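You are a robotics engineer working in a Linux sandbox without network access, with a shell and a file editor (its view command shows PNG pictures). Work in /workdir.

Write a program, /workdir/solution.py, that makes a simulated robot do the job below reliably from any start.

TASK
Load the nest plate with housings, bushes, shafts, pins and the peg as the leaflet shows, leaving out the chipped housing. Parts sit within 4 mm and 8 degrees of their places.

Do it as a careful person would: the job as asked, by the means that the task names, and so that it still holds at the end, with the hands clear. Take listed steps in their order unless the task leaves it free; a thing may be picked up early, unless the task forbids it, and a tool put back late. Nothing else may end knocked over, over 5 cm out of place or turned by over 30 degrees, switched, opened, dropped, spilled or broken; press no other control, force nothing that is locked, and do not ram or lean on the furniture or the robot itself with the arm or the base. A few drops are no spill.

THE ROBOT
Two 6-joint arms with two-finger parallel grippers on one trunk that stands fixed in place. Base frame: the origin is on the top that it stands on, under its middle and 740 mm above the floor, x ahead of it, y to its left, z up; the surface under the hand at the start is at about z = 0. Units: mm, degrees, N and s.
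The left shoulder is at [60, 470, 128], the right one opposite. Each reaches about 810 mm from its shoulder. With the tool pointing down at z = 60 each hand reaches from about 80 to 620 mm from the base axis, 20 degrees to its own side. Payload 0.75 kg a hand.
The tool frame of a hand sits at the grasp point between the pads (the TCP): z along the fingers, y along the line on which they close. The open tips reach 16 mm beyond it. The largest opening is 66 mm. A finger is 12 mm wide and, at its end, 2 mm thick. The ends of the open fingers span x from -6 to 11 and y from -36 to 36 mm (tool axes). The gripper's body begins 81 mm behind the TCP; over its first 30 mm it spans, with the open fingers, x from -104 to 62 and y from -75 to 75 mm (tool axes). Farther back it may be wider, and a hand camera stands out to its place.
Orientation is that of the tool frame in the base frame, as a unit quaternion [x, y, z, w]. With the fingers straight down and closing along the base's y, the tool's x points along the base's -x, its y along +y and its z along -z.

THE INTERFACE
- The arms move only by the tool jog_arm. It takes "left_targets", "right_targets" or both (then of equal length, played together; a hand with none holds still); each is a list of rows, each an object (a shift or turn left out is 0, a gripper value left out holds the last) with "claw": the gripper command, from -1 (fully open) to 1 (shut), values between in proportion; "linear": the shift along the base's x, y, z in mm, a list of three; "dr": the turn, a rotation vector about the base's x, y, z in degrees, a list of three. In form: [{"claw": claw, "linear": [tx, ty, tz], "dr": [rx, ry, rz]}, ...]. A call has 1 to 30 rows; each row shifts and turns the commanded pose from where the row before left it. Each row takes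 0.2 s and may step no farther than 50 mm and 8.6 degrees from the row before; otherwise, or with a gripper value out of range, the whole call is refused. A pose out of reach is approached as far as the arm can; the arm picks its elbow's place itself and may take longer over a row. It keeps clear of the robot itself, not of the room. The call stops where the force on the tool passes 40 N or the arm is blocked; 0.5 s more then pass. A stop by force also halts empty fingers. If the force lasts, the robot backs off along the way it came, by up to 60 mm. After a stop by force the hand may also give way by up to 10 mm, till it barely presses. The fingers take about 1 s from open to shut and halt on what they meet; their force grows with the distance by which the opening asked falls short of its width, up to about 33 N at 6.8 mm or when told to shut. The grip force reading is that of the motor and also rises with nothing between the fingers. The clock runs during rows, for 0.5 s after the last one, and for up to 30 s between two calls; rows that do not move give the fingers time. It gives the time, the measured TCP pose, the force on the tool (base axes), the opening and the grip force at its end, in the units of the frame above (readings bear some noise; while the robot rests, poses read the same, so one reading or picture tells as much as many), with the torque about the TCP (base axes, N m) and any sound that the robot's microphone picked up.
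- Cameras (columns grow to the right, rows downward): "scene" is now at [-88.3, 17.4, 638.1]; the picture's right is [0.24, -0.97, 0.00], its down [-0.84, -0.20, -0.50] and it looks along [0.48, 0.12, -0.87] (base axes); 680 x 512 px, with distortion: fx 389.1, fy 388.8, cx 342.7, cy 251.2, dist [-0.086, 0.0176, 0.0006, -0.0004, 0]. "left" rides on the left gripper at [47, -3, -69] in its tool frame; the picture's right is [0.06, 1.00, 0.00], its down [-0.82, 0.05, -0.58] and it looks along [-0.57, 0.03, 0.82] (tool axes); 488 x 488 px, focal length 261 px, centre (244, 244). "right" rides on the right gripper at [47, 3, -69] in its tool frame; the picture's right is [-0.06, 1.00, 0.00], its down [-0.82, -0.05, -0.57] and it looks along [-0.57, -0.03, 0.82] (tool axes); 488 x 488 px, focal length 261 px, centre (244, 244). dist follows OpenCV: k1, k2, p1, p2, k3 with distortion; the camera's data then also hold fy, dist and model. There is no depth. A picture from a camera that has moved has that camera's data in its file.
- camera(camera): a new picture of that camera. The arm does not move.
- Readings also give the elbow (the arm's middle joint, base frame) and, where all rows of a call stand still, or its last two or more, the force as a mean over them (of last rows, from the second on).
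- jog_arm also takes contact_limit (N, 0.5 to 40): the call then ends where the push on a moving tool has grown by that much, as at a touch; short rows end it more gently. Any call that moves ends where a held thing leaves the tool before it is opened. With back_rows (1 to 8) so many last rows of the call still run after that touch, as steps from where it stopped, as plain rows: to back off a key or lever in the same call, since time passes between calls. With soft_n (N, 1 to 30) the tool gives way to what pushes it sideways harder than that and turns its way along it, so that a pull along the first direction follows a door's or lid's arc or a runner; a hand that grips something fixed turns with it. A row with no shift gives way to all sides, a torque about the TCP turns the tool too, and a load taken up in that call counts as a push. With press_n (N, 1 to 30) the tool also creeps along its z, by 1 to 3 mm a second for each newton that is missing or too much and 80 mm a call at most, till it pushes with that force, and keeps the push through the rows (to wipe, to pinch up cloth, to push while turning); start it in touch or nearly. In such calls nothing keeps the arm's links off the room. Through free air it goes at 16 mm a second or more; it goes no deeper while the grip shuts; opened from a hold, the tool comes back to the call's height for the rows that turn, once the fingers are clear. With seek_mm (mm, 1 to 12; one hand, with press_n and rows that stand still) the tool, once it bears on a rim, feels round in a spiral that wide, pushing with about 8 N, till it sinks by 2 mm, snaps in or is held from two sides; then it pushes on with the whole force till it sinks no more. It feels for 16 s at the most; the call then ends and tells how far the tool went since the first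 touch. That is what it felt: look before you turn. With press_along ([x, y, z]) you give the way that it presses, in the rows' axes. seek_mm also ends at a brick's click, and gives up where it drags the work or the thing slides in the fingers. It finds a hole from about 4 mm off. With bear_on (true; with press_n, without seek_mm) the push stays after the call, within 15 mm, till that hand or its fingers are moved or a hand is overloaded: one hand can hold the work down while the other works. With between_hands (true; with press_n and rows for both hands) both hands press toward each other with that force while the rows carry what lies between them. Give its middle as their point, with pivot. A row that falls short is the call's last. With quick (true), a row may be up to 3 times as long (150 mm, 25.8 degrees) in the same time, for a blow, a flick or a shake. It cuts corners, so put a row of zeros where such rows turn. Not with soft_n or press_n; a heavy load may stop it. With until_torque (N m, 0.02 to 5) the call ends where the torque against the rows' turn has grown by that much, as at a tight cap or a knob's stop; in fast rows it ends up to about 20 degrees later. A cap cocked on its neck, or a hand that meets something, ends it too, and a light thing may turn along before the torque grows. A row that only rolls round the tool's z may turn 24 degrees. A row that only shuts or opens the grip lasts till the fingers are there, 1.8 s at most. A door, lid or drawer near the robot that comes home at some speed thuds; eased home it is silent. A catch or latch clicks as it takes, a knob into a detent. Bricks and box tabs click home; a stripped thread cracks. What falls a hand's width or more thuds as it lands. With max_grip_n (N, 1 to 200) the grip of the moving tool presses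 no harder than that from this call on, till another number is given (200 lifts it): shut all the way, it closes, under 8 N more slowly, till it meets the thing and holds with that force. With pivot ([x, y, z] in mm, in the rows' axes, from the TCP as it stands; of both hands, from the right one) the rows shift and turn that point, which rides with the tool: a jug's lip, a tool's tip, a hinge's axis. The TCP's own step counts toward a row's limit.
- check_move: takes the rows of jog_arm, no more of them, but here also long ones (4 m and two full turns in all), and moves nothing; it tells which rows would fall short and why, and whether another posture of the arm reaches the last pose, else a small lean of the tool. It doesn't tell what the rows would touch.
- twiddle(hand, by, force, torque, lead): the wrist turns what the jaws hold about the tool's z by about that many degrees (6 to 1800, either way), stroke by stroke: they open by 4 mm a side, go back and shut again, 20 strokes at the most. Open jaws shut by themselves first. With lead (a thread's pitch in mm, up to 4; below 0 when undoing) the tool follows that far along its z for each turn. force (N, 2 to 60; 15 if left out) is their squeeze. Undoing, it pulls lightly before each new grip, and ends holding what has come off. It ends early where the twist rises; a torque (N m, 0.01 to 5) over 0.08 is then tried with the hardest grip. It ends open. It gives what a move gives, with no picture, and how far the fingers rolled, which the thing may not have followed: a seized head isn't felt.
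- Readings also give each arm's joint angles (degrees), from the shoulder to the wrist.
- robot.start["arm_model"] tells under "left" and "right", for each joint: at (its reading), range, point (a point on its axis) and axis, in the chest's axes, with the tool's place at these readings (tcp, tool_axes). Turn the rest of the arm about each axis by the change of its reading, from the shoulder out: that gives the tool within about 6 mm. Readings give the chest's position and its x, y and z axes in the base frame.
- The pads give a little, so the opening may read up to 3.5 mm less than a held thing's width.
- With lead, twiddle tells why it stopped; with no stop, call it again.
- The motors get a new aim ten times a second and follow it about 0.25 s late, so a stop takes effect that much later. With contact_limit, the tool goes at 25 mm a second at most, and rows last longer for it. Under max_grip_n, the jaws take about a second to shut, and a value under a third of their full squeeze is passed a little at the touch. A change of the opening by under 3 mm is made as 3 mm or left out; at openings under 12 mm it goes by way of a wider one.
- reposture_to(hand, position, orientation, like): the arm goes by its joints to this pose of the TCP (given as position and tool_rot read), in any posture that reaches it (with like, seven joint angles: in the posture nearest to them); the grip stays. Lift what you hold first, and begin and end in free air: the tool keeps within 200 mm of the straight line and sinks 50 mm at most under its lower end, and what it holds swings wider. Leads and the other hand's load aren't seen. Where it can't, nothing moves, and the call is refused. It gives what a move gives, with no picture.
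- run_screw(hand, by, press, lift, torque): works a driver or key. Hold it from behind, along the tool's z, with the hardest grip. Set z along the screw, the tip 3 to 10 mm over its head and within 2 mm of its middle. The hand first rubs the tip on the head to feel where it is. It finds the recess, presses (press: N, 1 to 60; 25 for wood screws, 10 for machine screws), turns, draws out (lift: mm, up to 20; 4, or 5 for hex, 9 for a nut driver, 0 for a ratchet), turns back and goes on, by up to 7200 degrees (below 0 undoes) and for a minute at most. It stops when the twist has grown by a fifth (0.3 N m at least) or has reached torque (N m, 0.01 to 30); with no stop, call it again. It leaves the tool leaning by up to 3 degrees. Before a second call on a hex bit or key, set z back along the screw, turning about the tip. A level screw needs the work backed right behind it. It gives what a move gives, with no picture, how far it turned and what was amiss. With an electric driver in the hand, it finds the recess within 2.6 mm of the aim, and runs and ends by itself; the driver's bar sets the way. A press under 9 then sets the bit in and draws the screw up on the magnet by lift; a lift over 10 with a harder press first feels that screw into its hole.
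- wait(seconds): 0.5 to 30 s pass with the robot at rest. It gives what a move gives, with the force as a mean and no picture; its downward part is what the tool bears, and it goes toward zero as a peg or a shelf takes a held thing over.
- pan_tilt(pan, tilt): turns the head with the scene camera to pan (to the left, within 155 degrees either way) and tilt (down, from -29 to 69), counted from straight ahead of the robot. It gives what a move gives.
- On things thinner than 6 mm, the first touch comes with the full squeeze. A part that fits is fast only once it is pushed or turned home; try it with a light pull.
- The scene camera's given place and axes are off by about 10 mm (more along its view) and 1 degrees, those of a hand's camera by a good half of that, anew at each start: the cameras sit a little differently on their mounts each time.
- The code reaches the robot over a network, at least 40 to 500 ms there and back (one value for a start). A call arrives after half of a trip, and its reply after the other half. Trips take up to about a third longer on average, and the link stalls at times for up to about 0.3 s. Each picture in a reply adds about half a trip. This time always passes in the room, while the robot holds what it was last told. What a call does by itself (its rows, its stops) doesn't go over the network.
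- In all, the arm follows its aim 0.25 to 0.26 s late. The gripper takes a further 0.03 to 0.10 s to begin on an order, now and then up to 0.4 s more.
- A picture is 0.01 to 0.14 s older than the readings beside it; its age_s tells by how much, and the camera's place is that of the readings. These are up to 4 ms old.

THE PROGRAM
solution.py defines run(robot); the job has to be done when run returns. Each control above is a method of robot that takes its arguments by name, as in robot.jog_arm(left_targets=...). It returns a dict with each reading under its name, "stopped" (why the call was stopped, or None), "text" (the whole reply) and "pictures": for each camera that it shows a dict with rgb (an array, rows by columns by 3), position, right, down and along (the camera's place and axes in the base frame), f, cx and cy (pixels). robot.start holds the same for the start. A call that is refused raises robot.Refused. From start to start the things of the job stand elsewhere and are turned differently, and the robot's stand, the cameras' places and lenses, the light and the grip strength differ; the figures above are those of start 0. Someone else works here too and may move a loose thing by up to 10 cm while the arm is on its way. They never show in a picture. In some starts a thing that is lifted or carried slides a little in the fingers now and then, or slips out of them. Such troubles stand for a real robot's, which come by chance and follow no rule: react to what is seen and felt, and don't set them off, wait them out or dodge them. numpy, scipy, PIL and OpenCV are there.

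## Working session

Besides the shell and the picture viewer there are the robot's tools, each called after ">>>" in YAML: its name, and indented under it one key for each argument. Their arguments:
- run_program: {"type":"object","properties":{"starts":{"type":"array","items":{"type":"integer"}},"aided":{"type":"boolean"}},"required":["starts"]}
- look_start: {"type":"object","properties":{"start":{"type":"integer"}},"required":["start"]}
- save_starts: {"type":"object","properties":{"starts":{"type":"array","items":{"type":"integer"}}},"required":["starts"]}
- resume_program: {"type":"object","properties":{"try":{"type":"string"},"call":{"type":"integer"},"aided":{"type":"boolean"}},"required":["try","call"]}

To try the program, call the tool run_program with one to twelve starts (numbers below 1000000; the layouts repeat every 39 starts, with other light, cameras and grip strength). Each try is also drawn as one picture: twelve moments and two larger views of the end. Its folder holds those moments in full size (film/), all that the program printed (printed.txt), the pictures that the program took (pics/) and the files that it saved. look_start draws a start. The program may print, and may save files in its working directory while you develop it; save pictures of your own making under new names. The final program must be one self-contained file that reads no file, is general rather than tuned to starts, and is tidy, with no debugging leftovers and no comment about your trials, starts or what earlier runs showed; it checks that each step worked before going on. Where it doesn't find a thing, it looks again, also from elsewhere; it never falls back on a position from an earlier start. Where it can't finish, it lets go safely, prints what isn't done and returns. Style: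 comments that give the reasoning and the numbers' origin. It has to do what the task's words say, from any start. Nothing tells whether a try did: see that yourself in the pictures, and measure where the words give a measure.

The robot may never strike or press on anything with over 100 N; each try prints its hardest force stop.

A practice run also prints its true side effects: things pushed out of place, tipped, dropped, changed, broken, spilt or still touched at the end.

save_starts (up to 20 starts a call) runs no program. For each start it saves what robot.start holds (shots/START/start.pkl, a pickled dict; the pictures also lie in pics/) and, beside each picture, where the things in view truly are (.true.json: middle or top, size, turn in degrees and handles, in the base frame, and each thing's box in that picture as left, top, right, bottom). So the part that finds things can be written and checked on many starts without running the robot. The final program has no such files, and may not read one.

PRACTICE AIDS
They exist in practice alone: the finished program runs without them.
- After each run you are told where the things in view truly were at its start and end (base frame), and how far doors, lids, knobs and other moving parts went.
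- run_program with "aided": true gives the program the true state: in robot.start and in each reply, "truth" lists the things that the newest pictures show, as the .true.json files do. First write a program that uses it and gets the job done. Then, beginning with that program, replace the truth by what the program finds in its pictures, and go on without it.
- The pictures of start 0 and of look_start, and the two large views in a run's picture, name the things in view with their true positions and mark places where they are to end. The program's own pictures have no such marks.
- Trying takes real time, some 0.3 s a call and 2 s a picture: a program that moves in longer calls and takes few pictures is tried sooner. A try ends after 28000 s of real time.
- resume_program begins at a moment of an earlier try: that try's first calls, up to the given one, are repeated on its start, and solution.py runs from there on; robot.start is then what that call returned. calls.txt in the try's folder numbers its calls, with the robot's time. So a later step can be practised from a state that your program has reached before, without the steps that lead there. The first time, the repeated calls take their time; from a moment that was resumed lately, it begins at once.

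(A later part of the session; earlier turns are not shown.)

```bash
cd /workdir && wc -l src/*.py && sed -n 1,330p src/65_finding.py
```

```text
   113 src/10_geometry.py
   186 src/20_arm.py
   199 src/30_view.py
   191 src/40_shapes.py
   119 src/50_room.py
    71 src/60_calibration.py
   326 src/65_finding.py
   284 src/70_planning.py
   644 src/80_job.py
  2133 total
# ---------------------------------------------------------------- finding parts

SURE = 0.52  # real parts rate above this, stains and shadows below
FALLEN = 9.0  # a part that leans less is righted by the closing fingers


def share_of(view, tint, pixels):
    seen = view.shows(pixels)
    return (sample(view.tint(tint), pixels) * seen).sum() / max(seen.sum(), 1)


def visible(view, bodies):
    """The share of the bodies' corners that the picture shows."""
    return view.shows(view.project(np.vstack(bodies))).mean()


def slopes_of(image, blur):
    return blur * np.stack([gaussian_filter(image, blur, order) for order in ((0, 1), (1, 0))], -1)


def alignment(view, slopes, shape, frame, shifts=np.zeros(3), count=60):
    """How much more a picture changes across a part's outline than along it: 0 for grain, up to 1.

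    It is worked out for each of an array of small shifts of the part.
    """
    points, normals, _ = shape.edges(view, frame)
    thin = slice(None, None, 1 + len(points) // count)
    pixels, normals = view.project(shifts[..., None, :] + placed(frame, points[thin])), normals[thin]
    seen = view.shows(pixels)
    columns, rows = np.moveaxis((pixels * seen[..., None]).round().astype(int), -1, 0)
    slope = slopes[rows, columns]
    lead = abs((slope * normals).sum(-1)) - abs((slope * normals[:, ::-1] * [1, -1]).sum(-1))
    return (np.clip(lead / 2, -1, 1) * seen).sum(-1) / np.maximum(seen.sum(-1), 0.8 * len(normals))


def outlined(view, shape, frame):
    """The alignment of one pose, taken in full detail."""
    return alignment(view, slopes_of(view.rgb.mean(2), 1.0), shape, frame, count=500)


def seeds(view, kind, tint, rests, xs, ys):
    """Poses on a grid where the picture looks like a part in one of those rest poses, the likeliest first."""
    spots = grid(xs, ys, [0]).reshape(len(xs), len(ys), 3)
    scores = np.zeros((len(rests), len(xs), len(ys)))
    if tint:
        pixels = view.project(spots + placed(rests[0], kind.height / 2 * UP))
        # A bore shows the bench, and would push the peak off the middle.
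        patches = binary_fill_holes((sample(view.tint(tint), pixels) > 0.5) & view.shows(pixels))
        scores[0], least = gaussian_filter(1.0 * patches, max(kind.width, kind.height / 2) / 3 / (xs[1] - xs[0])), 0.2
    else:
        # Bare steel is as grey as the bench; only its outline tells. That changes little within a tile.
        distance = np.linalg.norm(spots.mean((0, 1)) - view.eye)
        slopes, least = slopes_of(view.rgb.mean(2), np.clip(1.5 * view.focal[0] / distance, 1, 2.5)), 0.28
        for i, j in itertools.product(range(0, len(xs), 16), range(0, len(ys), 16)):
            tile = spots[i:i + 16, j:j + 16]
            if view.shows(view.project(tile)).any():
                middle = tile.mean((0, 1))
                scores[:, i:i + 16, j:j + 16] = [
                    alignment(view, slopes, kind.shape, shifted(rest, middle), tile - middle) for rest in rests]
    score = scores.max(0)
    peaks = sorted(np.argwhere((score == maximum_filter(score, 9)) & (score > least)), key=lambda at: -score[tuple(at)])
    return [shifted(rests[scores[:, i, j].argmax()], spots[i, j]) for i, j in peaks]


def rating(view, kind, shape, found):
    """How surely a fit shows that kind of part, from 0 to 1."""
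    if found.count < 12:
        return 0.0
    points, normals, _ = shape.edges(view, found.frame)
    outline = view.project(placed(found.frame, points))
    inner = np.vstack([(body - body.mean(0)) * 0.75 + body.mean(0) for body in shape.bodies_at(found.frame)])
    if kind.tint:
        coloured = share_of(view, kind.tint, view.project(inner)) - share_of(view, kind.tint, outline + 3 * normals) / 2
        return found.support * ramp(coloured, 0.15, 0.45) * ramp(visible(view, [inner]), 0.25, 0.6)
    # Steel is grey all over, and stands on the bench, not in front of the lighter floor.
    _, saturation, value = sample(view.hsv, view.project(inner)).T
    steel = np.mean((saturation < 0.3) & (value > 0.17))
    around = np.percentile(sample(view.hsv, outline + 4 * normals)[:, 2], 40)
    return outlined(view, shape, found.frame) * ramp(steel, 0.6, 0.9) * ramp(around, 0.7, 0.6)


def measure(view, kind, shape, guess, yaws=(0,)):
    """Fit a part that rests near a guess, turned by one of the yaws; returns its pose and rating."""
    scale = view.focal[0] / np.linalg.norm(guess[:3, 3] - view.eye)
    reaches = np.maximum(np.array([7, 4, 2.5, 1.5, 1]) * scale, [4, 3, 2.5, 2, 2])
    spread = [8, 8, 0.3, 0.05, 0.05, 15 if kind.period or lean_of(guess) > FALLEN else 0.01]
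    found = best_fit([view], shape, [guess @ standing(0, 0, 0, yaw) for yaw in yaws], spread, reaches,
                     pose(kind.height / 2 * UP, guess[:3, :3].T))
    return found.frame, rating(view, kind, shape, found)


def centred(kind, middle, rotation):
    return pose(middle, rotation) @ pose(-kind.height / 2 * UP)


def upside_down(kind, frame):
    return frame @ pose(kind.height * UP, about_y(180))


def attitudes(kind):
    """Rotations of a part, close enough together for a fit to get from the nearest to the true one."""
    if kind in REVERSIBLE:
        leans = [(0, 1), (20, 8), (40, 12), (58, 20), (74, 24), (90, 24)]
    else:
        leans = [(0, 1), (30, 8), (70, 12), (95, 12), (120, 12), (150, 8), (180, 1)]
    return [about_z(toward) @ about_y(lean) @ about_z(yaw) for lean, count in leans
            for toward in np.arange(count) * 360 / count
            for yaw in range(0, kind.period or 1, 30 if count == 1 else 90)]


def locate(views, kind, spot, floor):
    """A part in any pose within 170 mm of a spot, as pictures from several sides agree on it, with its rating.

    floor gives the height of what lies under a point. Each picture suggests rays; along these all
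    attitudes are tried in all pictures, the best are fitted, and the winner's neighbourhood is tried again.
    """
    shape, (xs, ys) = kind.shape, (np.arange(-170, 170, 3.0) + middle for middle in spot[:2])
    slopes = [slopes_of(20 * view.tint(shape.tint) if shape.tint else view.rgb.mean(2), 2.0) for view in views]

    def sunk(frame):
        return floor(placed(frame, kind.height / 2 * UP)) - np.vstack(shape.bodies_at(frame))[:, 2].min()

    def filled(view, frame):
        """Clutter has outlines too, but not the part's colour within them."""
        core = np.vstack([circle(kind.width / 5, height, 6) for height in np.linspace(0.15, 0.85, 5) * kind.height])
        return 1.0 if shape.tint else share_of(view, kind.tint or "steel", view.project(placed(frame, core)))

    def plausible(view, found):
        sureness = rating(view, kind, shape, found) * ramp(filled(view, found.frame), 0.1, 0.5)
        if kind is SHAFT:
            # A strip of the plate is as dark as a shaft, but flat: it lacks the outline of one that lies on top.
            sureness *= ramp(outlined(view, shape, shifted(found.frame, max(sunk(found.frame), 0) * UP)), 0.3, 0.55)
        return sureness

    def starts_among(middles):
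        shifts = middles - middles.mean(0)
        for rotation in attitudes(kind):
            frame = centred(kind, middles.mean(0), rotation)
            scores = sum(alignment(view, slope, shape, frame, shifts, 30) for view, slope in zip(views, slopes))
            scores *= shifts[:, 2] > sunk(frame) - 7
            yield scores.max(), shifted(frame, shifts[scores.argmax()])

    def fitted(starts):
        for _, start in sorted(starts, key=lambda pair: -pair[0])[:16]:
            found = fit(views, shape, start, [5, 5, 5, 15, 15, 25 if kind.period else 0.01], (8, 6, 4, 2.5, 2),
                        pose(kind.height / 2 * UP))
            weights = np.array([visible(view, shape.bodies_at(found.frame)) for view in views])
            ratings = [plausible(view, found) for view in views]
            sureness = weights @ ratings / max(weights.sum(), 1.2) * ramp(found.support, 0.4, 0.65)
            yield found.frame, sureness * (sunk(found.frame) < 5)

    rests = [centred(kind, (floor(spot) + kind.width / 2 + 4) * UP, about_z(yaw) @ about_y(90))
             for yaw in range(0, 180, 15)] + [pose(floor(spot) * UP)]
    starts, near, wide = [], np.arange(-6, 7, 3), np.arange(-12, 13, 3)
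    for view, tint in itertools.product(views, {kind.tint, shape.tint}):
        likely = [seed for seed in seeds(view, kind, tint, rests, xs, ys) if tint or filled(view, seed) > 0.55]
        for seed in likely[:2 if tint else 4]:
            pixel = view.project(placed(seed, kind.height / 2 * UP))
            ray = np.array([view.on_level(pixel, height) for height in np.arange(8, 66, 4)])
            starts += starts_among((ray + grid(near, near, [0])).reshape(-1, 3))
    best = max(fitted(starts), key=lambda pair: pair[1], default=(pose(), 0.0))
    if best[1] > 0:
        again = fitted(starts_among(placed(best[0], kind.height / 2 * UP) + grid(wide, wide, wide)))
        best = max(best, *again, key=lambda pair: pair[1])
    # Views from above leave the height in doubt: what seems within 6 mm of the floor rests on it.
    gap = sunk(best[0])
    return shifted(best[0], gap * (abs(gap) < 6) * UP), best[1]


def flange_corners(view, guess):
    """For each corner of a green housing: is it there? None where it is hidden or too far off to tell.

    The chip takes all beyond 25 mm from the middle, so the points lie 30 to 32 mm out, round the screw hole.
    """
    frame, sureness = measure(view, GREEN, GREEN.shape, guess)
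    if sureness < SURE or np.linalg.norm(frame[:3, 3] - view.eye) > 320:
        return [None] * 4
    view = view.without([placed(frame, GREEN.shape.bodies[1])])
    patch = np.array([[26.5, 16.5, 4.7], [25.8, 18.5, 4.7], [24.5, 20.2, 4.7], [22.5, 21.3, 4.7], [24, 19, 4.7]])
    corners = []
    for signs in ([1, 1, 1], [1, -1, 1], [-1, -1, 1], [-1, 1, 1]):
        pixels = view.project(placed(frame, patch * signs))
        share = share_of(view, "green", pixels)
        corners.append(None if view.shows(pixels).sum() < 3 or 0.3 < share < 0.55 else share > 0.5)
    return corners


class Thing:
    """A part with its pose, how sure and from how far it was seen, and the seat that it fills, if any."""

    def __init__(self, kind, frame, rating, distance):
        self.kind, self.frame, self.rating, self.distance = kind, frame, rating, distance
        self.seat, self.setbacks = None, 0
        self.astray = False  # True if it does not simply stand on the bench or in the rack
        self.seen_round = False  # True if its pose was found in pictures from several sides
        self.whole = None if kind is GREEN else True  # None: not yet inspected

    @property
    def middle(self):
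        return placed(self.frame, self.kind.height / 2 * UP)

    @property
    def bodies(self):
        return self.kind.shape.bodies_at(self.frame)

    @property
    def obstacles(self):
        if self.kind in (RACK, STAND):
            return [Obstacle(self.frame, self.kind.shape.bodies[0][:, :2].max(0), 0, self.kind.height)]
        return [Obstacle(standing(*body.mean(0)[:2]), (0, 0),
                         np.linalg.norm((body - body.mean(0))[:, :2], axis=1).max(), body[:, 2].max())
                for body in self.bodies]


class Bench:
    """What is known of the bench: plate, leaflet, pegboard and loose things."""

    def __init__(self, plate, leaflet, wall):
        self.plate, self.leaflet, self.wall, self.things = plate, leaflet, wall, []
        self.mirages = []  # what seemed to be there from afar, and was not from close by

    @property
    def plate_obstacle(self):
        return Obstacle(self.plate @ pose(Plate.CORNERS.mean(0)), np.ptp(Plate.CORNERS[:, :2], axis=0) / 2, 0, 0)

    @property
    def fixtures(self):
        sheet = Obstacle(self.leaflet @ LEAFLET_LEAN @ standing(LEAFLET[0] / 2, 0), LEAFLET / 2, 10, 10)
        return ROBOT + [self.wall, sheet, self.plate_obstacle]

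    def obstacles(self, *excepted):
        return self.fixtures + [obstacle for thing in self.things if thing not in excepted
                                for obstacle in thing.obstacles]

    def loose(self, kind):
        return [thing for thing in self.things if thing.kind is kind and not thing.seat]

    def in_nest(self, nest):
        return [thing for thing in self.things if nest and thing.seat == nest]

    def floor(self, spot):
        return (Plate.TOP - Plate.DEPTH) * (clearance(spot[None] * [1, 1, 0], [self.plate_obstacle]) == 0)

    def resting(self, kind, frame):
        """A part's pose when it stands on what lies under it, and the shape that shows of it there."""
        frame = standing(*frame[:2, 3], 0, yaw_of(frame))
        if kind is SHAFT and any(clearance(frame[None, :3, 3], rack.obstacles) == 0 for rack in self.loose(RACK)):
            # The rack is 20 mm high, its holes 15 mm deep.
            return shifted(frame, 5 * UP), kind.shape.above(15)
        return frame, kind.shape

    def masked(self, view, kind):
        """The view without what could be mistaken for that kind of part."""
        bodies = [placed(self.leaflet @ LEAFLET_LEAN, grid([-6, 303], [-216, 216], [0]))]
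        if kind.tint in ("dark", None):
            bodies += ROBOT_BODIES
        if kind.tint == "dark":
            bodies.append(placed(self.plate, np.vstack([Plate.CORNERS, Plate.CORNERS - Plate.TOP * UP])))
        for thing in self.things:
            if thing.kind is RACK:
                confusing = kind is BUSH  # shafts stand in it, and must not be masked with it
            else:
                alike = thing.kind.tint == kind.tint or (kind.tint in ("dark", None) and thing.kind.tint)
                confusing = thing.seat or thing.astray or (alike and thing.kind is not kind)
            # A scrap of the rack may pass for a bush, which must not hide the rack in turn.
            if confusing and (kind, thing.kind) != (RACK, BUSH):
                bodies += thing.bodies
        return view.without(bodies, 1)

    def scan(self, view, middle, reach):
        """Bring the loose things within reach of a spot up to date with a picture."""
        xs, ys = (np.arange(-half, half, 3.0) + centre for centre, half in zip(middle, np.broadcast_to(reach, 2)))
        for kind in (RACK, GREEN, BLUE, BUSH, PEG, SHAFT, STAND, PIN):
            clean, confirmed = self.masked(view, kind), []
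            for thing in self.loose(kind):
                if (abs(thing.frame[:2, 3] - middle[:2]) < reach).all() and not thing.astray:
                    start, shape = self.resting(kind, thing.frame)
                    frame, sureness = measure(clean, kind, shape, start)
                    self.enter(clean, kind, frame, sureness, confirmed)
                    close = np.linalg.norm(frame[:3, 3] - view.eye) < max(thing.distance - 100, 300)
                    if sureness < 0.35 and close and visible(clean, thing.bodies) > 0.9:
                        thing.rating = 0.0
                        self.mirages.append(thing)
            holes = [pose(hole) for rack in self.loose(RACK) for hole in placed(rack.frame, RACK_HOLES)
                     if kind is SHAFT and (abs(hole[:2] - middle[:2]) < reach).all()]
            for seed in holes + seeds(clean, kind, kind.tint, [pose()], xs, ys)[:30]:
                start, shape = self.resting(kind, seed)
                fresh = all(apart(start, thing.frame) > kind.width / 2 + 8 for thing in confirmed)
                in_reach = min(apart(start, pose(shoulder)) for shoulder in SHOULDERS.values()) < 760
                if fresh and in_reach and clearance(start[None, :3, 3] + UP, self.fixtures) > 8:
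                    yaws = range(0, 180, 30) if kind.period else (0,)
                    self.enter(clean, kind, *measure(clean, kind, shape, start, yaws), confirmed)
            # Where more turn up than there are, those seen worst and from afar are the false ones.
            ranked = sorted((thing for thing in self.things if thing.kind is kind),
                            key=lambda thing: (not thing.seat, not thing.astray, thing.distance / 2500 - thing.rating))
            self.things = [thing for thing in self.things if thing.rating > 0 and thing not in ranked[kind.count:]]

    def find_astray(self, views, kind, spot):
        """The likeliest part of that kind near a spot that is not yet known, in whatever pose."""
        known = [body for thing in self.things for body in thing.bodies
                 if thing.kind is kind or (kind, thing.kind) in ((BUSH, RACK), (SHAFT, STAND))]
        known += [placed(self.leaflet @ LEAFLET_LEAN, grid([6, 303], [-216, 216], [0]))]
        known += [] if kind.shape.tint else ROBOT_BODIES
        frame, sureness = locate([view.without(known, 1) for view in views], kind, spot, self.floor)
        thing = Thing(kind, frame, sureness, np.linalg.norm(frame[:3, 3] - views[0].eye))
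        thing.astray, thing.seen_round = lean_of(frame) > 5 or frame[2, 3] > 3, True
        if not thing.astray:
            thing.frame = standing(*thing.middle[:2], 0, yaw_of(frame))
        return thing

    def enter(self, view, kind, frame, rating, confirmed):
        """Add a measured part, or update the known one at that place unless that was seen much better."""
        distance = np.linalg.norm(frame[:3, 3] - view.eye)
        refuted = any(other.kind is kind and apart(other.frame, frame) < 20 for other in self.mirages)
        if rating < SURE or (refuted and distance > 300):
            return
        # Two parts cannot be that close together, so they are one, and its best sighting stays.
        same = [thing for thing in self.loose(kind) if apart(thing.frame, frame) < max(25, 0.8 * kind.width)]
        thing = min(same or [Thing(kind, frame, rating, distance)], key=lambda one: (not one.astray, one.distance))
        self.things = [other for other in self.things if other not in same] + [thing]
        as_good = distance < thing.distance + 80 and rating > thing.rating - 0.3 * (thing not in confirmed)
        if as_good and not thing.astray:
            thing.frame, thing.rating, thing.distance = frame, rating, distance
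        confirmed.append(thing)
```

```bash
cd /workdir && sed -n 1,330p src/80_job.py
```

```text
# ---------------------------------------------------------------- the job

# Looking at these spots, which are about 200 mm apart, the hands see all of the bench that they reach.
LOOKOUTS = [np.array([x, side * y, 0]) for side in (1, -1)
            for x, y in ((330, 250), (520, 130), (560, 400), (400, 600), (150, 640), (130, 230), (250, 60), (80, 110))]
# A calculation that a picture gives nothing to go on is a setback like any other.
TROUBLES = (Setback, ValueError)


def aligned(tool, held, frame, period):
    """The tool pose, with the least turn from this one, that brings the held part upright to that pose."""
    part = tool @ held
    righting = Rotation.align_vectors([UP], [part[:3, 2]])[0].as_matrix()
    rotation = about_z(wrapped(yaw_of(frame) - bearing(righting @ part[:3, 0]), period) if period else 0) @ righting
    return pose(frame[:3, 3] - rotation @ part[:3, 3], rotation) @ tool


def lowest_point(thing, frame):
    return np.vstack(thing.kind.shape.bodies_at(frame))[:, 2].min()


def hovering(tool):
    """The pose raised until the fingertips, which reach up to 18 mm below the TCP, clear everything."""
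    return above(tool, tool[2, 3] - 18)


class Job:
    def __init__(self, robot):
        self.robot, self.arms = robot, [Arm(robot, side) for side in SHOULDERS]
        self.bench, self.working, self.head_error = None, None, pose()
        # The part that is being moved, until it is seen to rest again, and its pose in the tool frame
        # as it was taken and as last seen.
        self.load, self.taken, self.held = None, None, None
        self.missing = []  # parts to be looked for, each as its kind and last known place
        self.mishap = None  # where a part fell that has not been found since
        self.searches = collections.Counter()  # for each kind, how many there were since one last went missing
        self.troubled = False  # something may have upset the plate since it was last reviewed
        self.reviewed = False  # nothing has been added to the plate since then
        self.bumped = False  # a hand has met something that was not thought to be there

    # ---- getting about

    @staticmethod
    def parking(arm):
        """Beside the shoulder and so high that the arm hides nothing of the bench from the head."""
        side = np.sign(arm.shoulder[1])
        return hand_pose([270, 520 * side, 320], 15 * side)

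    def holds(self, arm):
        return self.load is not None and arm.opening == 0 and arm.width > 5

    def roomy(self, tool):
        return clearance(placed(tool, gripper_points(OPEN)), self.bench.fixtures) > 15

    def travel(self, arm, goal, opening=None):
        """Go high over the bench, and arrive with the fingers at that opening. One arm works at a time."""
        if self.working is not arm:
            self.park()
            self.working = arm
        load = self.load.kind.shape.bodies_at(self.held) if self.holds(arm) else []
        lowest = placed(arm.tool, np.vstack([gripper_points(arm.width), *load]))[:, 2].min()
        if lowest < OVER_ALL - 8:
            arm.move(above(arm.tool, lowest))
        if opening and opening < arm.opening:
            arm.set_fingers(opening)
        elif opening and self.roomy(arm.tool):
            arm.opening = opening
        points = np.vstack([gripper_points(max(arm.opening, arm.width)), *load])
        for _ in range(2):
            if not arm.command_known:
                arm.reset_to(arm.command)
            if arm.follow(paced(route(arm, goal, points, self.bench.obstacles()), 35)):
                break
        else:
            raise Setback(f"the {arm.side} arm fell short of its goal")
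        if opening and opening != arm.opening:
            arm.set_fingers(opening)

    def park(self):
        if self.working:
            self.travel(self.working, self.parking(self.working))
            self.working = None

    # ---- looking

    def head_view(self, pan):
        self.robot.pan_tilt(pan=pan, tilt=58)
        picture = self.robot.camera(camera="scene")["pictures"]["scene"]
        return View(picture, camera_pose(picture) @ self.head_error)

    def correct_head(self, view, plate):
        """The plate's known pose corrects that of the head camera, which is some 10 mm and a degree off."""
        seen = fit([view], Plate(), shifted(best_match(view, Plate.pattern(), plate, (32, 32, 0))[0], Plate.TOP * UP),
                   [10, 10, 10, 0.5, 0.5, 2], (4, 2.5, 2, 2)).frame
        change = inverse(view.frame) @ plate @ inverse(seen) @ view.frame
        view.frame, self.head_error = view.frame @ change, self.head_error @ change

    def find_leaflet(self, view, plate):
        """The leaflet's pose and the pegboard behind it, or None."""
        leaflet, score = best_match(view, leaflet_pattern(), plate @ standing(220, 0), (144, 304, 24))
        trace("leaflet", leaflet[:2, 3], yaw_of(leaflet), score)  #D
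        return (leaflet, wall_behind(view, leaflet)) if score > 0.5 else None

    def set_up(self):
        """Find plate and leaflet, calibrate both arms on the plate, and survey the bench."""
        for arm in self.arms:
            arm.reset_to(arm.joints_for(self.parking(arm)))
        for pan in (0, 25, -25):
            overview = self.head_view(pan)
            plate, score = best_match(overview, Plate.pattern(), standing(320, 0), (176, 448, 32))
            if score > 0.7:
                plate = shifted(plate, Plate.TOP * UP)
                self.correct_head(overview, plate)
                if background := self.find_leaflet(overview, plate):
                    self.bench = Bench(plate, *background)
                    break
        else:
            raise Setback("the plate or the leaflet is not in sight")
        sightings, views = [], []
        unknown_parts = [Obstacle(pose(), (2000, 2000), 0, SHAFT.height + 5)]
        for arm in self.arms:
            for viewpoint in VIEWPOINTS:
                tool = facing(arm, plate[:3, 3], *viewpoint, self.bench.obstacles() + unknown_parts)
                if tool is not None and sum(s.arm is arm for s in sightings) < 5:
                    self.travel(arm, tool)
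                    views.append((arm, arm.joints, arm.look()))
                    sightings += sight_plate(arm, views[-1][2], plate)
                    plate = calibrate(self.arms, sightings, plate)
            if sum(s.arm is arm for s in sightings) < 3:
                raise Setback(f"the {arm.side} hand's camera does not make out the plate")
            self.park()
            sightings += sight_fingertips(arm, arm.look())
        plate = calibrate(self.arms, sightings, plate)
        trace("calibrated", plate[:2, 3], yaw_of(plate), [(s.arm.side[0], int(s.of_plate)) for s in sightings])  #D
        self.correct_head(overview, plate)
        self.bench.plate = plate
        self.survey_from_head()
        for arm, joints, view in views:
            view.frame = arm.camera_at(joints, arm.errors)
            self.bench.scan(view, plate[:2, 3], 300)

    def survey_from_head(self):
        """Look all over the bench, beginning with the leaflet, whose stand is loose too."""
        self.park()
        self.bumped, bench = False, self.bench
        for pan, y, reach in ((0, 0, 480), (40, 400, 380), (-40, -400, 380)):
            view = self.head_view(pan)
            if pan == 0:
                bench.leaflet, bench.wall = self.find_leaflet(view, bench.plate) or (bench.leaflet, bench.wall)
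            bench.scan(view, np.array([360, y]), np.array([420, reach]))

    def views_of(self, arm, spot, swings, distance, height):
        """Pictures of a spot with a hand camera, from those of the sides that the arm can get to."""
        views = []
        for swing in swings:
            tool = facing(arm, np.r_[spot[:2], 0], swing, distance, height, self.bench.obstacles())
            if tool is not None:
                with contextlib.suppress(NoWay):
                    self.travel(arm, tool, OPEN)
                    views.append(arm.look())
        return views

    def nearest_arm(self, spot):
        """The working arm is kept unless the other one is much nearer."""
        return min(self.arms, key=lambda arm: apart(pose(spot), pose(arm.shoulder)) - 80 * (arm is self.working))

    def candidates(self, kind):
        return [thing for thing in self.bench.loose(kind) if thing.whole is not False]

    def views_round(self, spot):
        return self.views_of(self.nearest_arm(spot), spot, (-70, 0, 70), 50, 150)

    def hunt(self, kind, spot):
        """Look round a spot from three sides for a part that may lie in any way, even in a seat."""
        thing = None
        for centred_on_it in (False, True):
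            views = self.views_round(spot)
            trace("hunt", kind.name, spot, len(views))  #D
            for seat in open_seats(self.bench, kind):
                frame = seen_in(self.bench, views, kind, seat) if apart(seat.frame, pose(spot)) < 150 else None
                if frame is not None:
                    self.note_seated(Thing(kind, frame, 1.0, 0.0), seat)
                    return
            if not views:
                return
            earlier, thing = thing, self.bench.find_astray(views, kind, spot)
            if earlier and np.linalg.norm(earlier.middle - thing.middle) < 15 and earlier.rating > thing.rating:
                thing = earlier  # both looks show the same part, and the first shows it better
            # Clutter rates up to 0.15. The fingers hide part of a picture, so a find off its middle gets a second look.
            plain = apart(pose(thing.middle), pose(spot)) < 40 and thing.rating > SURE
            if plain or centred_on_it or thing.rating < 0.2:
                break
            spot = thing.middle * [1, 1, 0]
        if thing.rating > 0.35:
            seats = [seat for seat in open_seats(self.bench, kind) if sits_in(seat, kind, thing.frame)]
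            if seats:
                self.note_seated(thing, seats[0])
            else:
                self.bench.things.append(thing)
        for view in views:
            self.bench.scan(view, spot[:2], 150)

    def lacking(self, kind):
        return len(self.candidates(kind)) < len(open_seats(self.bench, kind))

    def search(self, kind):
        """Look again until enough parts of a kind are known: from the head, then all over with the hands."""
        # What glare or a neighbour hid from one search may be plain from 50 mm aside.
        lookouts = [spot + np.array([50, 50, 0]) * (0, 1, -1)[self.searches[kind]] for spot in LOOKOUTS]
        self.searches[kind] += 1
        side = self.working.shoulder[1] if self.working else 0
        self.survey_from_head()
        if self.mishap is None:
            # A part that merely was overlooked stands upright, and one picture finds it.
            # The arm that worked last begins, as parts are laid out near one another.
            spots = sorted(lookouts, key=lambda spot: spot[1] * side < 0)
            for spot in spots:
                if self.lacking(kind):
                    for view in self.views_of(self.arms[int(spot[1] < 0)], spot, [0], 60, 190):
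                        self.bench.scan(view, spot[:2], 200)
        else:
            spots = sorted(lookouts, key=lambda spot: np.linalg.norm(spot - self.mishap))
        for spot in spots:
            if self.lacking(kind):
                self.hunt(kind, spot)

    def unseen(self, stack, views):
        """Measure a nest's parts anew, from the bottom up; returns those that are not seen home."""
        lost = []
        for thing in stack:
            seat = seat_in(self.bench, thing.kind, thing.seat)
            # A shaft hides most of its bush, which cannot go anywhere without it.
            covered = thing.kind is BUSH and thing is not stack[-1]
            frame = seat.frame if covered else seen_in(self.bench, views, thing.kind, seat)
            if frame is None:
                lost.append(thing)
            else:
                thing.frame = standing(*frame[:2, 3], seat.frame[2, 3], yaw_of(frame))
        return lost

    def review(self):
        """Look the plate over. A part that is not seen home, even from close by, counts as missing."""
        stacks = [sorted(self.bench.in_nest(nest), key=lambda thing: list(STEPS).index(thing.kind))
                  for nest in [*Plate.NESTS, "READY"] if self.bench.in_nest(nest)]
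        overview = self.views_round(placed(self.bench.plate, Plate.CORNERS.mean(0))) if stacks else []
        trace("review", len(overview))  #D
        for stack in stacks:
            doubtful = self.unseen(stack, overview)
            for thing in self.unseen(stack, self.views_round(stack[0].middle)) if doubtful else []:
                if thing in doubtful:
                    self.miss(thing)
        self.troubled, self.reviewed = False, True

    def miss(self, thing):
        if thing in self.bench.things:
            self.bench.things.remove(thing)
        self.missing.append((thing.kind, thing.middle * [1, 1, 0]))
        self.searches[thing.kind] = 0

    def inspect(self, thing, view):
        """Tell whether a green housing is whole, from more sides if its boss hides a corner."""
        guess, corners = thing.frame, [None] * 4
        chipped = [other for other in self.bench.things if other.whole is False]
        arms = sorted(self.arms, key=lambda arm: apart(guess, pose(arm.shoulder)))[:1 if chipped else 2]
        further = (other for arm in arms for swing in (70, -70, 0)
                   for other in self.views_of(arm, thing.middle, [swing], 30, 120))
        for view in itertools.chain([view], further):
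            self.bench.scan(view, thing.middle, 100)
            if thing not in self.bench.things:
                return
            corners = [old if new is None else new for old, new in zip(corners, flange_corners(view, guess))]
            trace("corners", corners)  #D
            if False in corners or None not in corners:
                break
        # Only one housing is chipped: that settles a hidden corner, and a second chip puts the first in doubt.
        if False in corners:
            for other in chipped:
                other.whole = None
        elif None in corners and not chipped:
            raise Setback("a green housing could not be seen all round")
        thing.whole = False not in corners

    # ---- picking

    def descend(self, arm, point, spot, tolerance):
        """Lower a point of the tool to a spot, then trim with the wrist until it is within tolerance sideways."""
        for trim in range(4):
            miss = spot - placed(arm.tool, point)
            if trim and np.hypot(*miss[:2]) < tolerance:
                break
            arm.move(shifted(arm.swung(point, spot), min(miss[2], 0) * UP), 10)
        trace("  descend", trim, spot - placed(arm.tool, point))  #D

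    def hover(self, plan):
        """Go to above a part. Fingers that are wide open hide least of it, but there may be no room for that."""
        goal = hovering(plan.pick)
        self.travel(plan.arm, goal, OPEN if self.roomy(goal) else opening_for(plan.width))

    def approach(self, arm, thing, seat):
        """Hover over a part, make sure of it and of its neighbours, and return the plan for it."""
        self.hover(plan_move(self.bench, arm, thing, seat))
        view = arm.look()
        self.bench.scan(view, thing.middle, 130)
        if thing in self.bench.things and thing.whole is None:
            self.inspect(thing, view)
        if thing not in self.bench.things:
            if self.lacking(thing.kind):
                self.miss(thing)
            raise Setback(f"a {thing.kind.name} is not where it was")
        if thing.kind in (BUSH, PEG) and not thing.seen_round:
            # From above these look much alike either way up.
            upright, inverted = (measure(self.bench.masked(view, thing.kind), thing.kind, thing.kind.shape, frame)[1]
                                 for frame in (thing.frame, upside_down(thing.kind, thing.frame)))
            if inverted > upright - 0.05:
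                self.miss(thing)
                raise Setback(f"a {thing.kind.name} may be standing on its head")
        plan = plan_move(self.bench, arm, thing, seat)
        if not thing.whole or plan.cost == np.inf:
            raise Setback("a chipped housing stays where it is" if not thing.whole else "no room for the fingers")
        return plan

    def pick(self, thing, plan):
        """Take the part and lift it clear of what it stood on."""
        arm, kind = plan.arm, thing.kind
        change = step_between(arm.tool, hovering(plan.pick))
        if np.linalg.norm(change[:3]) > 15 or np.linalg.norm(change[3:]) > 8:
            self.hover(plan)
        self.bench.things.remove(thing)
        self.load, pad = thing, placed(plan.pick, PAD)
        # The last look is taken with the tips 8 mm over the part.
```

```bash
cd /workdir && sed -n 330,644p src/80_job.py
```

```text
        # The last look is taken with the tips 8 mm over the part.
        arm.opening = opening_for(plan.width)
        arm.move(shifted(plan.pick, (np.vstack(thing.bodies)[:, 2].max() + 16 - pad[2]) * UP))
        shape = kind.shape if thing.astray else self.bench.resting(kind, thing.frame)[1]
        frame, sureness = measure(self.bench.masked(arm.look(), kind), kind, shape, thing.frame)
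        trace("  close look", frame[:3, 3] - thing.frame[:3, 3], sureness)  #D
        if sureness < 0.35 or apart(frame, thing.frame) > 8:
            if not thing.astray:
                raise Setback(f"a {kind.name} has gone from under the hand")
            frame = thing.frame  # among other parts, one picture tells less than the three that found it
        pad, thing.frame = placed(frame @ inverse(thing.frame), pad), frame
        self.descend(arm, PAD, pad + 6 * UP, 1.5)
        arm.move(shifted(arm.swung(PAD, pad), (pad - placed(arm.tool, PAD)) * UP), 6)
        trace("  grasp miss", placed(inverse(arm.tool), pad) - PAD)  #D
        if np.linalg.norm(pad - placed(arm.tool, PAD)) > 7:
            raise Setback(f"the hand does not get down to a {kind.name}")
        before, self.held = arm.tool, inverse(arm.tool) @ frame
        arm.set_fingers(0)
        trace("  width", arm.width)  #D
        # The pads give by about 1.5 mm.
        if abs(arm.width + 1.5 - plan.width) > 4:
            arm.set_fingers(opening_for(max(plan.width, arm.width)))
            raise Setback(f"the fingers missed a {kind.name}")
        # The hand creeps while it shuts. It then centres the part between the fingers and squares it to them.
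        held = inverse(nudged(before, 0.7 * step_between(before, arm.tool))) @ frame
        squaring = turned(np.degrees(np.cross(held[:3, 2], held[:3, 2] * [1, 0, 1])))
        middle = placed(held, kind.height / 2 * UP)
        self.taken = self.held = pose(middle * [1, 0, 1], squaring) @ shifted(held, -middle)
        # Straight up and slowly at first, as a shaft stands 15 mm deep in its rack.
        arm.move(shifted(arm.tool, 22 * UP), 8, free=False)

    def shove(self, thing, plan):
        """Push a lying part out of a tight place. It may roll on, so it counts as missing."""
        arm = plan.arm
        self.travel(arm, hovering(plan.pick), OPEN / 8)
        arm.set_fingers(0)
        self.descend(arm, PAD, placed(plan.pick, PAD) + 25 * UP, 1.0)
        arm.move(shifted(arm.tool, (plan.pick - arm.tool)[2, 3] * UP), 6, free=False)
        thing.frame = shifted(thing.frame, (plan.place - plan.pick)[:3, 3])
        self.mishap, self.troubled = thing.middle, True
        self.miss(thing)
        arm.move(plan.place, 3, free=False)
        arm.move(hovering(arm.tool))

    # ---- placing

    def sight_seat(self, view, kind, seat):
        """Measure a seat anew, by the part that has its hole or else by the plate; None if that is not seen."""
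        plate = self.bench.plate
        if seat.host:
            host = seat.host.kind
            seat.host.frame = standing(*seat.host.frame[:2, 3], Plate.TOP + LEVELS[host][0], yaw_of(seat.host.frame))
            found = fit([view], seated_shape(host), seat.host.frame,
                        [2, 2, 0.3, 0.05, 0.05, 2 if host.period else 0.01])
            trace("  host", found.frame[:3, 3] - seat.host.frame[:3, 3], found.support, found.count)  #D
            if found.support < 0.5:
                return None
            seat.host.frame = found.frame
            return seat_on(plate, kind, seat.nest, seat.host)
        view = view.without([body for thing in self.bench.things for body in thing.bodies])
        if kind is PEG:
            shape, centre = Socket(), pose(Plate.SOCKET)
        else:
            shape, centre = Plate([nest for nest in Plate.NESTS if not self.bench.in_nest(nest)]), pose()
        found = fit([view], shape, plate @ centre, [2, 2, 0.3, 0.1, 0.1, 0.3], (5, 3, 2, 2))
        trace("  seat", (found.frame @ inverse(centre))[:3, 3] - plate[:3, 3], found.support, found.count)  #D
        return seat_on(found.frame @ inverse(centre), kind, seat.nest, None) if found.support > 0.6 else None

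    def sight_load(self, arm, shape):
        """Measure how the part sits in the fingers now; returns the rest of the picture."""
        kind = self.load.kind
        if not self.holds(arm):
            raise Setback(f"a {kind.name} slipped out of the fingers")
        view, guess = arm.look(), arm.tool @ self.taken
        # In the fingers a part mostly slides down and swings about the closing line, if it moves at all.
        # For one that was taken lying, down has been ahead as well.
        pivot = inverse(guess) @ standing(*placed(arm.tool, PAD), heading_of(arm.tool))
        slides = range(0, int(kind.height - kind.grip) + 7, 3)
        found = best_fit([view], shape, [shifted(guess, -slide * UP) for slide in slides],
                         [2 if self.load.astray else 0.5, 0.5, 4, 0.4, 3, 1.5], (6, 3, 2, 2), pivot)
        if found.support < 0.5:
            # It may also roll along the pads. So loose a fit has to match much better to be believed.
            rolls = [guess @ pivot @ standing(ahead, 0, 0, yaw) @ inverse(pivot)
                     for ahead in (-8, -4, 0, 4, 8) for yaw in (-12, 0, 12)]
            rolled = best_fit([view], shape, rolls, [4, 0.5, 4, 0.4, 3, 10], (8, 6, 3, 2, 2), pivot)
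            trace("  rolled", found.support, rolled.support)  #D
            found = rolled if rolled.support > 0.8 else found
        trace("  held", step_between(guess @ pivot, found.frame @ pivot), found.support, found.count)  #D
        if found.support > 0.5:
            self.held = inverse(arm.tool) @ found.frame
        return view.without(kind.shape.bodies_at(arm.tool @ self.held), 3)

    def sight_both(self, arm, seat):
        """Measure the held part and its seat in one picture, so that the arm's errors cancel."""
        kind = self.load.kind
        return self.sight_seat(self.sight_load(arm, BUSH_TOP if kind is BUSH else kind.shape), kind, seat)

    def plunge(self, arm, aim, level, tolerance):
        """Lower the held part's foot to a level; False if something holds it up by more than the tolerance.

        The soft arm presses with about 1 N for each mm that it stays short. The chamfers are too
        rough to guide a part in, so one that bears on a rim is led round in small circles till it drops.
        """
        foot = self.held[:3, 3]
        arm.move(shifted(arm.swung(foot, aim), (level - placed(arm.tool, foot)[2]) * UP), 4, free=False)
        trace("  plunge", placed(arm.tool, foot) - np.r_[aim[:2], level])  #D
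        if placed(arm.tool, foot)[2] > level + 3.5:
            # Pressing drifts the foot away from the arm, so the circles begin on the near side.
            ring = [aim + 2 * about_z(heading_of(arm.tool) + angle)[:, 0] for angle in range(180, 901, 45)]
            arm.follow([arm.swung(foot, spot) for spot in ring + [aim]], free=False)
            trace("  wiggled", placed(arm.tool, foot) - np.r_[aim[:2], level])  #D
        return placed(arm.tool, foot)[2] < level + tolerance

    def insert(self, arm, seat, offset):
        """Line the part up over the mouth, aside by an offset, and lower it; returns the seat and if it went in."""
        kind = self.load.kind
        for height in (30, 14):
            tool = aligned(arm.tool, self.held, seat.frame, kind.period)
            arm.move(shifted(tool, (seat.mouth + height - seat.frame[2, 3]) * UP))
            seat = self.sight_both(arm, seat) or seat
        foot, aim = self.held[:3, 3], seat.frame[:3, 3] + about_z(heading_of(arm.tool)) @ np.r_[offset, 0]
        self.descend(arm, foot, np.r_[aim[:2], seat.mouth + 6], 0.6)
        # The fingertips stay above the mouth, so a bush, whose flange they reach past, drops the last of the way.
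        tips = placed(arm.tool, np.vstack(finger_bodies(arm.width)))[:, 2].min() - placed(arm.tool, foot)[2]
        bottom = max(aim[2] - 1, seat.mouth + 1 - tips)
        # In stages, as a bush has a ledge 7.6 mm down its bore.
        for level in [level for level in (seat.mouth - 7, seat.mouth - 15) if level > bottom + 3] + [bottom]:
            # Where it is the seat itself that stops a part, the arm's height may be 4 mm off besides.
            if not self.plunge(arm, aim, level, 6 if level < aim[2] else 3.5):
                arm.move(shifted(arm.tool, (seat.mouth + 8 - placed(arm.tool, foot)[2]) * UP), 8, free=False)
                return seat, False
        return seat, True

    def release(self, arm):
        """Let go where the part stands, and return a picture of it from above."""
        self.load.frame = arm.tool @ self.held
        arm.set_fingers(opening_for(arm.width + 1.5))
        arm.move(shifted(arm.tool, 25 * UP), 10)
        if self.roomy(hovering(arm.tool)):
            arm.opening = OPEN
        arm.move(hovering(arm.tool))
        return arm.look()

    def note_seated(self, thing, seat):
        thing.frame = standing(*thing.frame[:2, 3], seat.frame[2, 3], yaw_of(thing.frame))
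        thing.seat, thing.astray, thing.whole, self.reviewed = seat.nest, False, True, False
        self.bench.things.append(thing)

    def seat_load(self, plan, seat):
        """Carry the held part to its seat, put it in, and see that it is home."""
        arm, thing, kind = plan.arm, self.load, self.load.kind
        self.travel(arm, above(aligned(plan.place, self.held, seat.frame, kind.period), seat.frame[2, 3]))
        sighted = self.sight_both(arm, seat)
        if seat.host and not sighted and not self.reviewed:
            raise Setback(f"the {seat.host.kind.name} in {seat.nest} is not as it was left")
        seat = sighted or seat
        # The circles find a hole from 1.6 mm off; the offsets double that.
        for offset in ((0, 0), (0, 0), (-2, 0), (2, 0), (0, 2), (0, -2)):
            seat, inside = self.insert(arm, seat, offset)
            if inside:
                break
        else:
            raise Setback(f"a {kind.name} would not go into {seat.nest}")
        view = self.release(arm)
        seat = self.sight_seat(view.without(kind.shape.bodies_at(seat.frame), 3), kind, seat) or seat
        frame = seen_in(self.bench, [view], kind, seat)
        if frame is None:
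            raise Setback(f"a {kind.name} does not seem to sit in {seat.nest}")
        thing.frame, self.load = frame, None
        self.note_seated(thing, seat)

    def set_down(self, plan):
        """Put the held part on the bare bench. Unless it is then seen to stand, it counts as missing."""
        arm, thing, kind = plan.arm, self.load, self.load.kind
        self.travel(arm, above(plan.place, lowest_point(thing, plan.place @ self.held)))
        arm.move(shifted(plan.place, (28 - lowest_point(thing, plan.place @ self.held)) * UP))
        self.sight_load(arm, kind.shape)
        upright = lean_of(plan.place @ self.taken) < 15
        tool = aligned(arm.tool, self.held, arm.tool @ self.held, 0) if upright else arm.tool
        arm.move(shifted(tool, (10 - lowest_point(thing, tool @ self.held)) * UP))
        # 2.5 mm cover the error of the height, and press with as many newtons at most.
        arm.move(shifted(arm.tool, (-2.5 - lowest_point(thing, arm.tool @ self.held)) * UP), 4, free=False)
        view = self.bench.masked(self.release(arm), kind)
        frame, sureness = measure(view, kind, kind.shape, standing(*thing.frame[:2, 3], 0, yaw_of(thing.frame)))
        trace("  set down", frame[:3, 3] - thing.frame[:3, 3], lean_of(thing.frame), sureness)  #D
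        self.load = None
        if upright and sureness > SURE:
            thing.frame, thing.rating, thing.astray = frame, sureness, False
            thing.distance = np.linalg.norm(thing.middle - view.eye)
            self.bench.things.append(thing)
        else:
            self.mishap = thing.middle
            self.miss(thing)

    # ---- the steps

    def recover(self):
        """A move did not end as planned. A part that is still held is set down; any other is to be looked for."""
        arm, thing = self.working, self.load
        self.troubled = True
        if self.holds(arm):
            arm.set_fingers(0)  # emptied fingers take a second to shut
        if self.holds(arm):
            plans = (plan_aside(self.bench, arm, thing, self.held, arm.width, tilt)
                     for tilt in (polar(arm, arm.tool)[4], 0, 20))
            plan = next((plan for plan in plans if plan.arm), None)
            if not plan:
                raise Setback(f"there is no room to set a {thing.kind.name} down")
            self.set_down(plan)
            return
        if arm.opening == 0:
            thing.frame = arm.tool @ self.held
        self.load, self.mishap = None, thing.middle
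        self.miss(thing)
        arm.move(hovering(arm.tool))

    def carry(self, arm, thing, seat):
        trace(thing.kind.name, arm.side, thing.frame[:2, 3], "->", seat.nest or seat.frame[:2, 3])  #D
        thing.setbacks += 1
        plan = self.approach(arm, thing, seat)
        trace("  plan", plan.cost, polar(arm, plan.pick), polar(arm, plan.place))  #D
        self.pick(thing, plan)
        if seat.nest:
            self.seat_load(plan, seat)
        else:
            self.set_down(plan)
            thing.setbacks = 0

    def move_one(self, things):
        """Bring one of these parts on. One that has gone astray comes first, as it may be in the others' way."""
        fallen = [thing for thing in things if lean_of(thing.frame) > FALLEN]
        upright = [thing for thing in things if thing not in fallen]
        for thing in fallen:
            if (plan := plan_righting(self.bench, self.arms, thing)).arm:
                trace("righting", thing.kind.name, plan.cost, plan.arm.side, polar(plan.arm, plan.pick), polar(plan.arm, plan.place))  #D
                self.pick(thing, plan)
                return self.set_down(plan)
        for group in filter(None, ([thing for thing in upright if thing.astray], upright)):
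            if move := next_move(self.bench, self.arms, group, open_seats(self.bench, group[0].kind)):
                return self.carry(*move)
        for thing in fallen:
            if (plan := plan_shove(self.bench, self.arms, thing)).arm:
                trace("righting by shove", thing.kind.name, plan.cost, plan.arm.side, polar(plan.arm, plan.pick), plan.place[:3, 3] - plan.pick[:3, 3])  #D
                return self.shove(thing, plan)
        for thing in fallen or upright:
            self.miss(thing)
        raise Setback(f"no hand can get at a {things[0].kind.name}")

    def advance(self, kind):
        """Make the next move of that kind's step; False if no such part is to be found."""
        if not self.lacking(kind):
            self.mishap = None
        # After one search in vain the parts at hand are seated first, as they may hide the one that is lacking.
        if self.lacking(kind) and self.searches[kind] < (1 if self.candidates(kind) else 3):
            self.search(kind)
        elif self.candidates(kind):
            self.move_one(self.candidates(kind))
        else:
            return False
        return True

    def to_do(self):
        """What the plate still lacks, in the leaflet's order."""
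        filled = [(thing.kind, thing.seat) for thing in self.bench.things] if self.bench else []
        return [(kind, nest) for kind, (_, nests) in STEPS.items() for nest in nests if (kind, nest) not in filled]

    def work(self):
        """Do the most urgent thing, over and over, until all is done or 40 of them bring no progress."""
        least, tries, ready = len(self.to_do()), 0, False
        while tries < 40:
            try:
                if not ready:
                    tries += 13  # setting up gets three tries
                    self.set_up()
                    tries, ready = 0, True
                elif self.load:
                    self.recover()
                elif self.bumped:
                    self.survey_from_head()
                elif self.missing:
                    self.hunt(*self.missing.pop(0))
                elif self.troubled or (not self.reviewed and all(kind is PEG for kind, _ in self.to_do())):
                    self.review()  # the peg declares the plate ready, so that is looked over before as well as after
                elif not self.to_do() or not self.advance(self.to_do()[0][0]):
                    return
            except TROUBLES as setback:
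                print(f"Looking again: {setback}.")
                if self.working:
                    self.working.shunned.append(self.working.tool)
                    self.bumped |= "force" in str(self.working.stopped) or "blocked" in str(self.working.stopped)
            tries = 0 if len(self.to_do()) < least else tries + 1
            least = min(least, len(self.to_do()))

    def finish(self):
        """Put down what is held, take the hands away, and say how things stand."""
        for _ in range(3):
            try:
                if self.load:
                    self.recover()
                self.park()
                break
            except TROUBLES as setback:
                print(f"While clearing up: {setback}.")
        for kind, nest in self.to_do():
            print(f"Not done: no {kind.name} is seated in {nest}.")
        if not self.to_do():
            print("The plate is loaded." if self.reviewed else "The plate is loaded, but could not be looked over.")


def run(robot):
    job = Job(robot)
    try:
        job.work()
    finally:
        job.finish()
```

```bash
cd /workdir && cat w/drop.py && cat w/rec.py && cat build.py && ls runs | tail -30 && cat w/sm.py
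```

```text
# dev only: let parts go on purpose, to practise the recovery
_HAZ={'green housing':.002,'blue housing':.002,'bush':.008,'shaft':.012,'pin':.010,'peg':.025};_DROPS=[]
_rng=np.random.default_rng(int(time.time()*1e6)%2**31)
_play=Arm.play;_ARMED=[False]
def _p(self,rows):
    job=_JOB[0]
    if job.holds(self) and _ARMED[0] and any(rows):
        hits=[i for i in range(min(len(rows),26)) if _rng.random()<_HAZ[job.load.kind.name]*(job.load.kind.name not in _DROPS)]
        if hits:
            i=hits[0];c=1-2*min(self.width+9,66)/OPEN
            part=[dict(r,claw=1) for r in rows[:i]]+[dict(r,claw=c) for r in rows[i:i+3]]
            self.note(self.robot.jog_arm(**{self.side+'_targets':part}))
            self.note(self.robot.jog_arm(**{self.side+'_targets':[{'claw':1},{'claw':1}]}))
            self.command,self.command_known=self.joints-self.lag(self.joints),False
            _DROPS.append(job.load.kind.name);trace('DROP',job.load.kind.name,(self.tool@job.held)[:3,3],self.width)
            raise Setback('injected drop')
    return _play(self,rows)
Arm.play=_p
def _arm(name,before,after):
    f=getattr(Job,name)
    def g(self,*a):
        if before is not None: _ARMED[0]=before
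        r=f(self,*a)
        if after is not None: _ARMED[0]=after
        return r
    setattr(Job,name,g)
_arm('pick',False,True);_arm('descend',False,None)
import pickle, time, traceback
_N=[0];_LOG=[];_OUT=[]
_print=print
def trace(*a):
    _OUT.append(' '.join([f'[{_N[0]}]']+[np.array2string(np.asarray(x),precision=1,suppress_small=True) if isinstance(x,np.ndarray) else (f'{x:.2f}' if isinstance(x,float) else str(x)) for x in a]))
def print(*a):
    trace('PRINT',*a)
    if 'Looking again' not in str(a): _print(f'[{_N[0]}]',*[str(x)[:150] for x in a])
class _Rec:
    def __init__(s,r): s.r=r;s.start=r.start;s.Refused=r.Refused
    def __getattr__(s,n):
        def call(**k):
            _N[0]+=1;r=getattr(s.r,n)(**k);d=dict(r)
            if d.get('pictures'): d['pictures']={c:dict(p,rgb=cv2.imencode('.png',p['rgb'])[1]) for c,p in d['pictures'].items()}
            _LOG.append((n,k,d))
            if r.get('stopped') or 'out of reach' in r['text'] or 'sound' in r['text']: trace('!!',n,r.get('stopped'),[l[:150] for l in r['text'].split('\n') if 'reach' in l or 'sound' in l])
            return r
        return call
_run=run
_look=Arm.look;_VIEWS=[]
def _l(self):
    v=_look(self);_VIEWS.append((_N[0],self.side,v.frame,self.tool,self.width,self.errors));v.n=_N[0];return v
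Arm.look=_l
_STATES={};_JOB=[]
_KINDS={k.name:k for k in (GREEN,BLUE,BUSH,SHAFT,PIN,PEG,RACK,STAND)}
def _snap(job):
    b=job.bench
    return copy.deepcopy(dict(arms=[{k:v for k,v in vars(a).items() if k!='robot'} for a in job.arms],working=job.working and job.working.side,head_error=job.head_error,
        plate=b.plate,leaflet=b.leaflet,wall=tuple(b.wall),things=[dict(vars(t),kind=t.kind.name) for t in b.things],
        load=job.load and dict(vars(job.load),kind=job.load.kind.name),hold=(job.taken,job.held,job.mishap),
        mirages=[(t.kind.name,t.frame) for t in b.mirages],flags=([(k.name,s) for k,s in job.missing],{k.name:n for k,n in job.searches.items()},job.troubled,job.reviewed)))
def _restore(job,s):
    for a,d in zip(job.arms,s['arms']): vars(a).update(d)
    job.working={a.side:a for a in job.arms}.get(s['working']);job.head_error=s['head_error']
    job.bench=Bench(s['plate'],s['leaflet'],Obstacle(*s['wall']))
    def mk(d):
        t=Thing(_KINDS[d['kind']],d['frame'],1,1);vars(t).update(d,kind=t.kind);return t
    job.bench.things=[mk(d) for d in s['things']]
    if 'hold' in s: job.load=s['load'] and mk(s['load']);job.taken,job.held,job.mishap=s['hold']
    job.bench.mirages=[Thing(_KINDS[k],f,0,0) for k,f in s.get('mirages',[])]
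    if 'flags' in s: m,k,job.troubled,job.reviewed=s['flags'];job.missing=[(_KINDS[a],b) for a,b in m];job.searches=collections.Counter({_KINDS[a]:(k[a] if isinstance(k,dict) else 1) for a in k})
_init=Job.__init__
def _i(self,robot): _init(self,robot);_JOB[:]=[self]
Job.__init__=_i
def _wrap(name):
    f=getattr(Job,name)
    def g(self,*a):
        _STATES.setdefault(_N[0],_snap(self));return f(self,*a)
    setattr(Job,name,g)
_wrap('advance');_wrap('recover');_wrap('review')
_HUNTS=[]
_fa=getattr(Bench,'find_astray',None)
def _f(self,views,kind,spot):
    _HUNTS.append(dict(n=_N[0],views=[v.n for v in views],kind=kind.name,spot=spot,state=_snap(_JOB[0])))
    t=time.process_time();r=_fa(self,views,kind,spot)
    if r: trace('  found',r.middle,'lean',lean_of(r.frame),r.rating,'cpu',time.process_time()-t)
    return r
Bench.find_astray=_f
def run(robot):
    t0=time.time()
    try: _run(_Rec(robot))
    except Exception: _print(traceback.format_exc()[-700:]);trace(traceback.format_exc())
    trace('real',time.time()-t0,'cpu',time.process_time())
    open('trace.txt','w').write('\n'.join(_OUT)+'\n')
    pickle.dump(_HUNTS,open('hunts.pkl','wb'))
    pickle.dump(_STATES,open('states.pkl','wb'))
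    pickle.dump((dict(robot.start),_LOG,_VIEWS),open('rec.pkl','wb'))
import sys,glob
parts=sorted(glob.glob('/workdir/src/*.py'))+sys.argv[1:]
text=''.join(open(p).read() for p in parts).rstrip()+'\n'
if not sys.argv[1:]: text=''.join(l for l in text.splitlines(True) if not l.rstrip().endswith('#D'))
open('/workdir/solution.py','w').write(text)
030_start319
030_start320
030_start321
030_start403
030_start406
031_start403
032_start322
032_start323
032_start324
032_start325
032_start326
032_start327
032_start328
032_start329
032_start330
032_start331
032_start332
032_start333
033_start412
033_start413
033_start414
033_start415
033_start416
033_start417
033_start418
033_start419
033_start420
033_start421
033_start422
033_start423
# short story of a run's troubles
import sys,re,glob
for d in sorted(glob.glob(f'/workdir/runs/{sys.argv[1]}*')):
    print('==',d.split('/')[-1]);lo,hi=(int(sys.argv[2]),int(sys.argv[3])) if sys.argv[2:] else (None,None)
    last=None;hunts=0
    for l in open(d+'/trace.txt'):
        m=re.match(r'\[(\d+)\] +(.*)',l)
        if not m: continue
        n,t=int(m.group(1)),re.sub(r' +',' ',m.group(2)).replace('[ ','[').replace(' ]',']')
        if lo is not None:
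            if lo<=n<=hi: print(n,t[:170])
            continue
        if t.startswith('found'):
            if float(t.split()[-3])<.2: hunts+=1;continue
            t=t[:t.index(' cpu')]
        if re.match(r'DROP|PRINT (Look|While)|found|righting|set down|!!|review',t):
            if hunts: print(f'  ({hunts} empty hunts)');hunts=0
            t=t.replace('PRINT Looking again: ','* ')[:130]
            if t!=last and 'injected' not in t: print(n,t)
            last=t
    if hunts: print(f'  ({hunts} empty hunts)')
```

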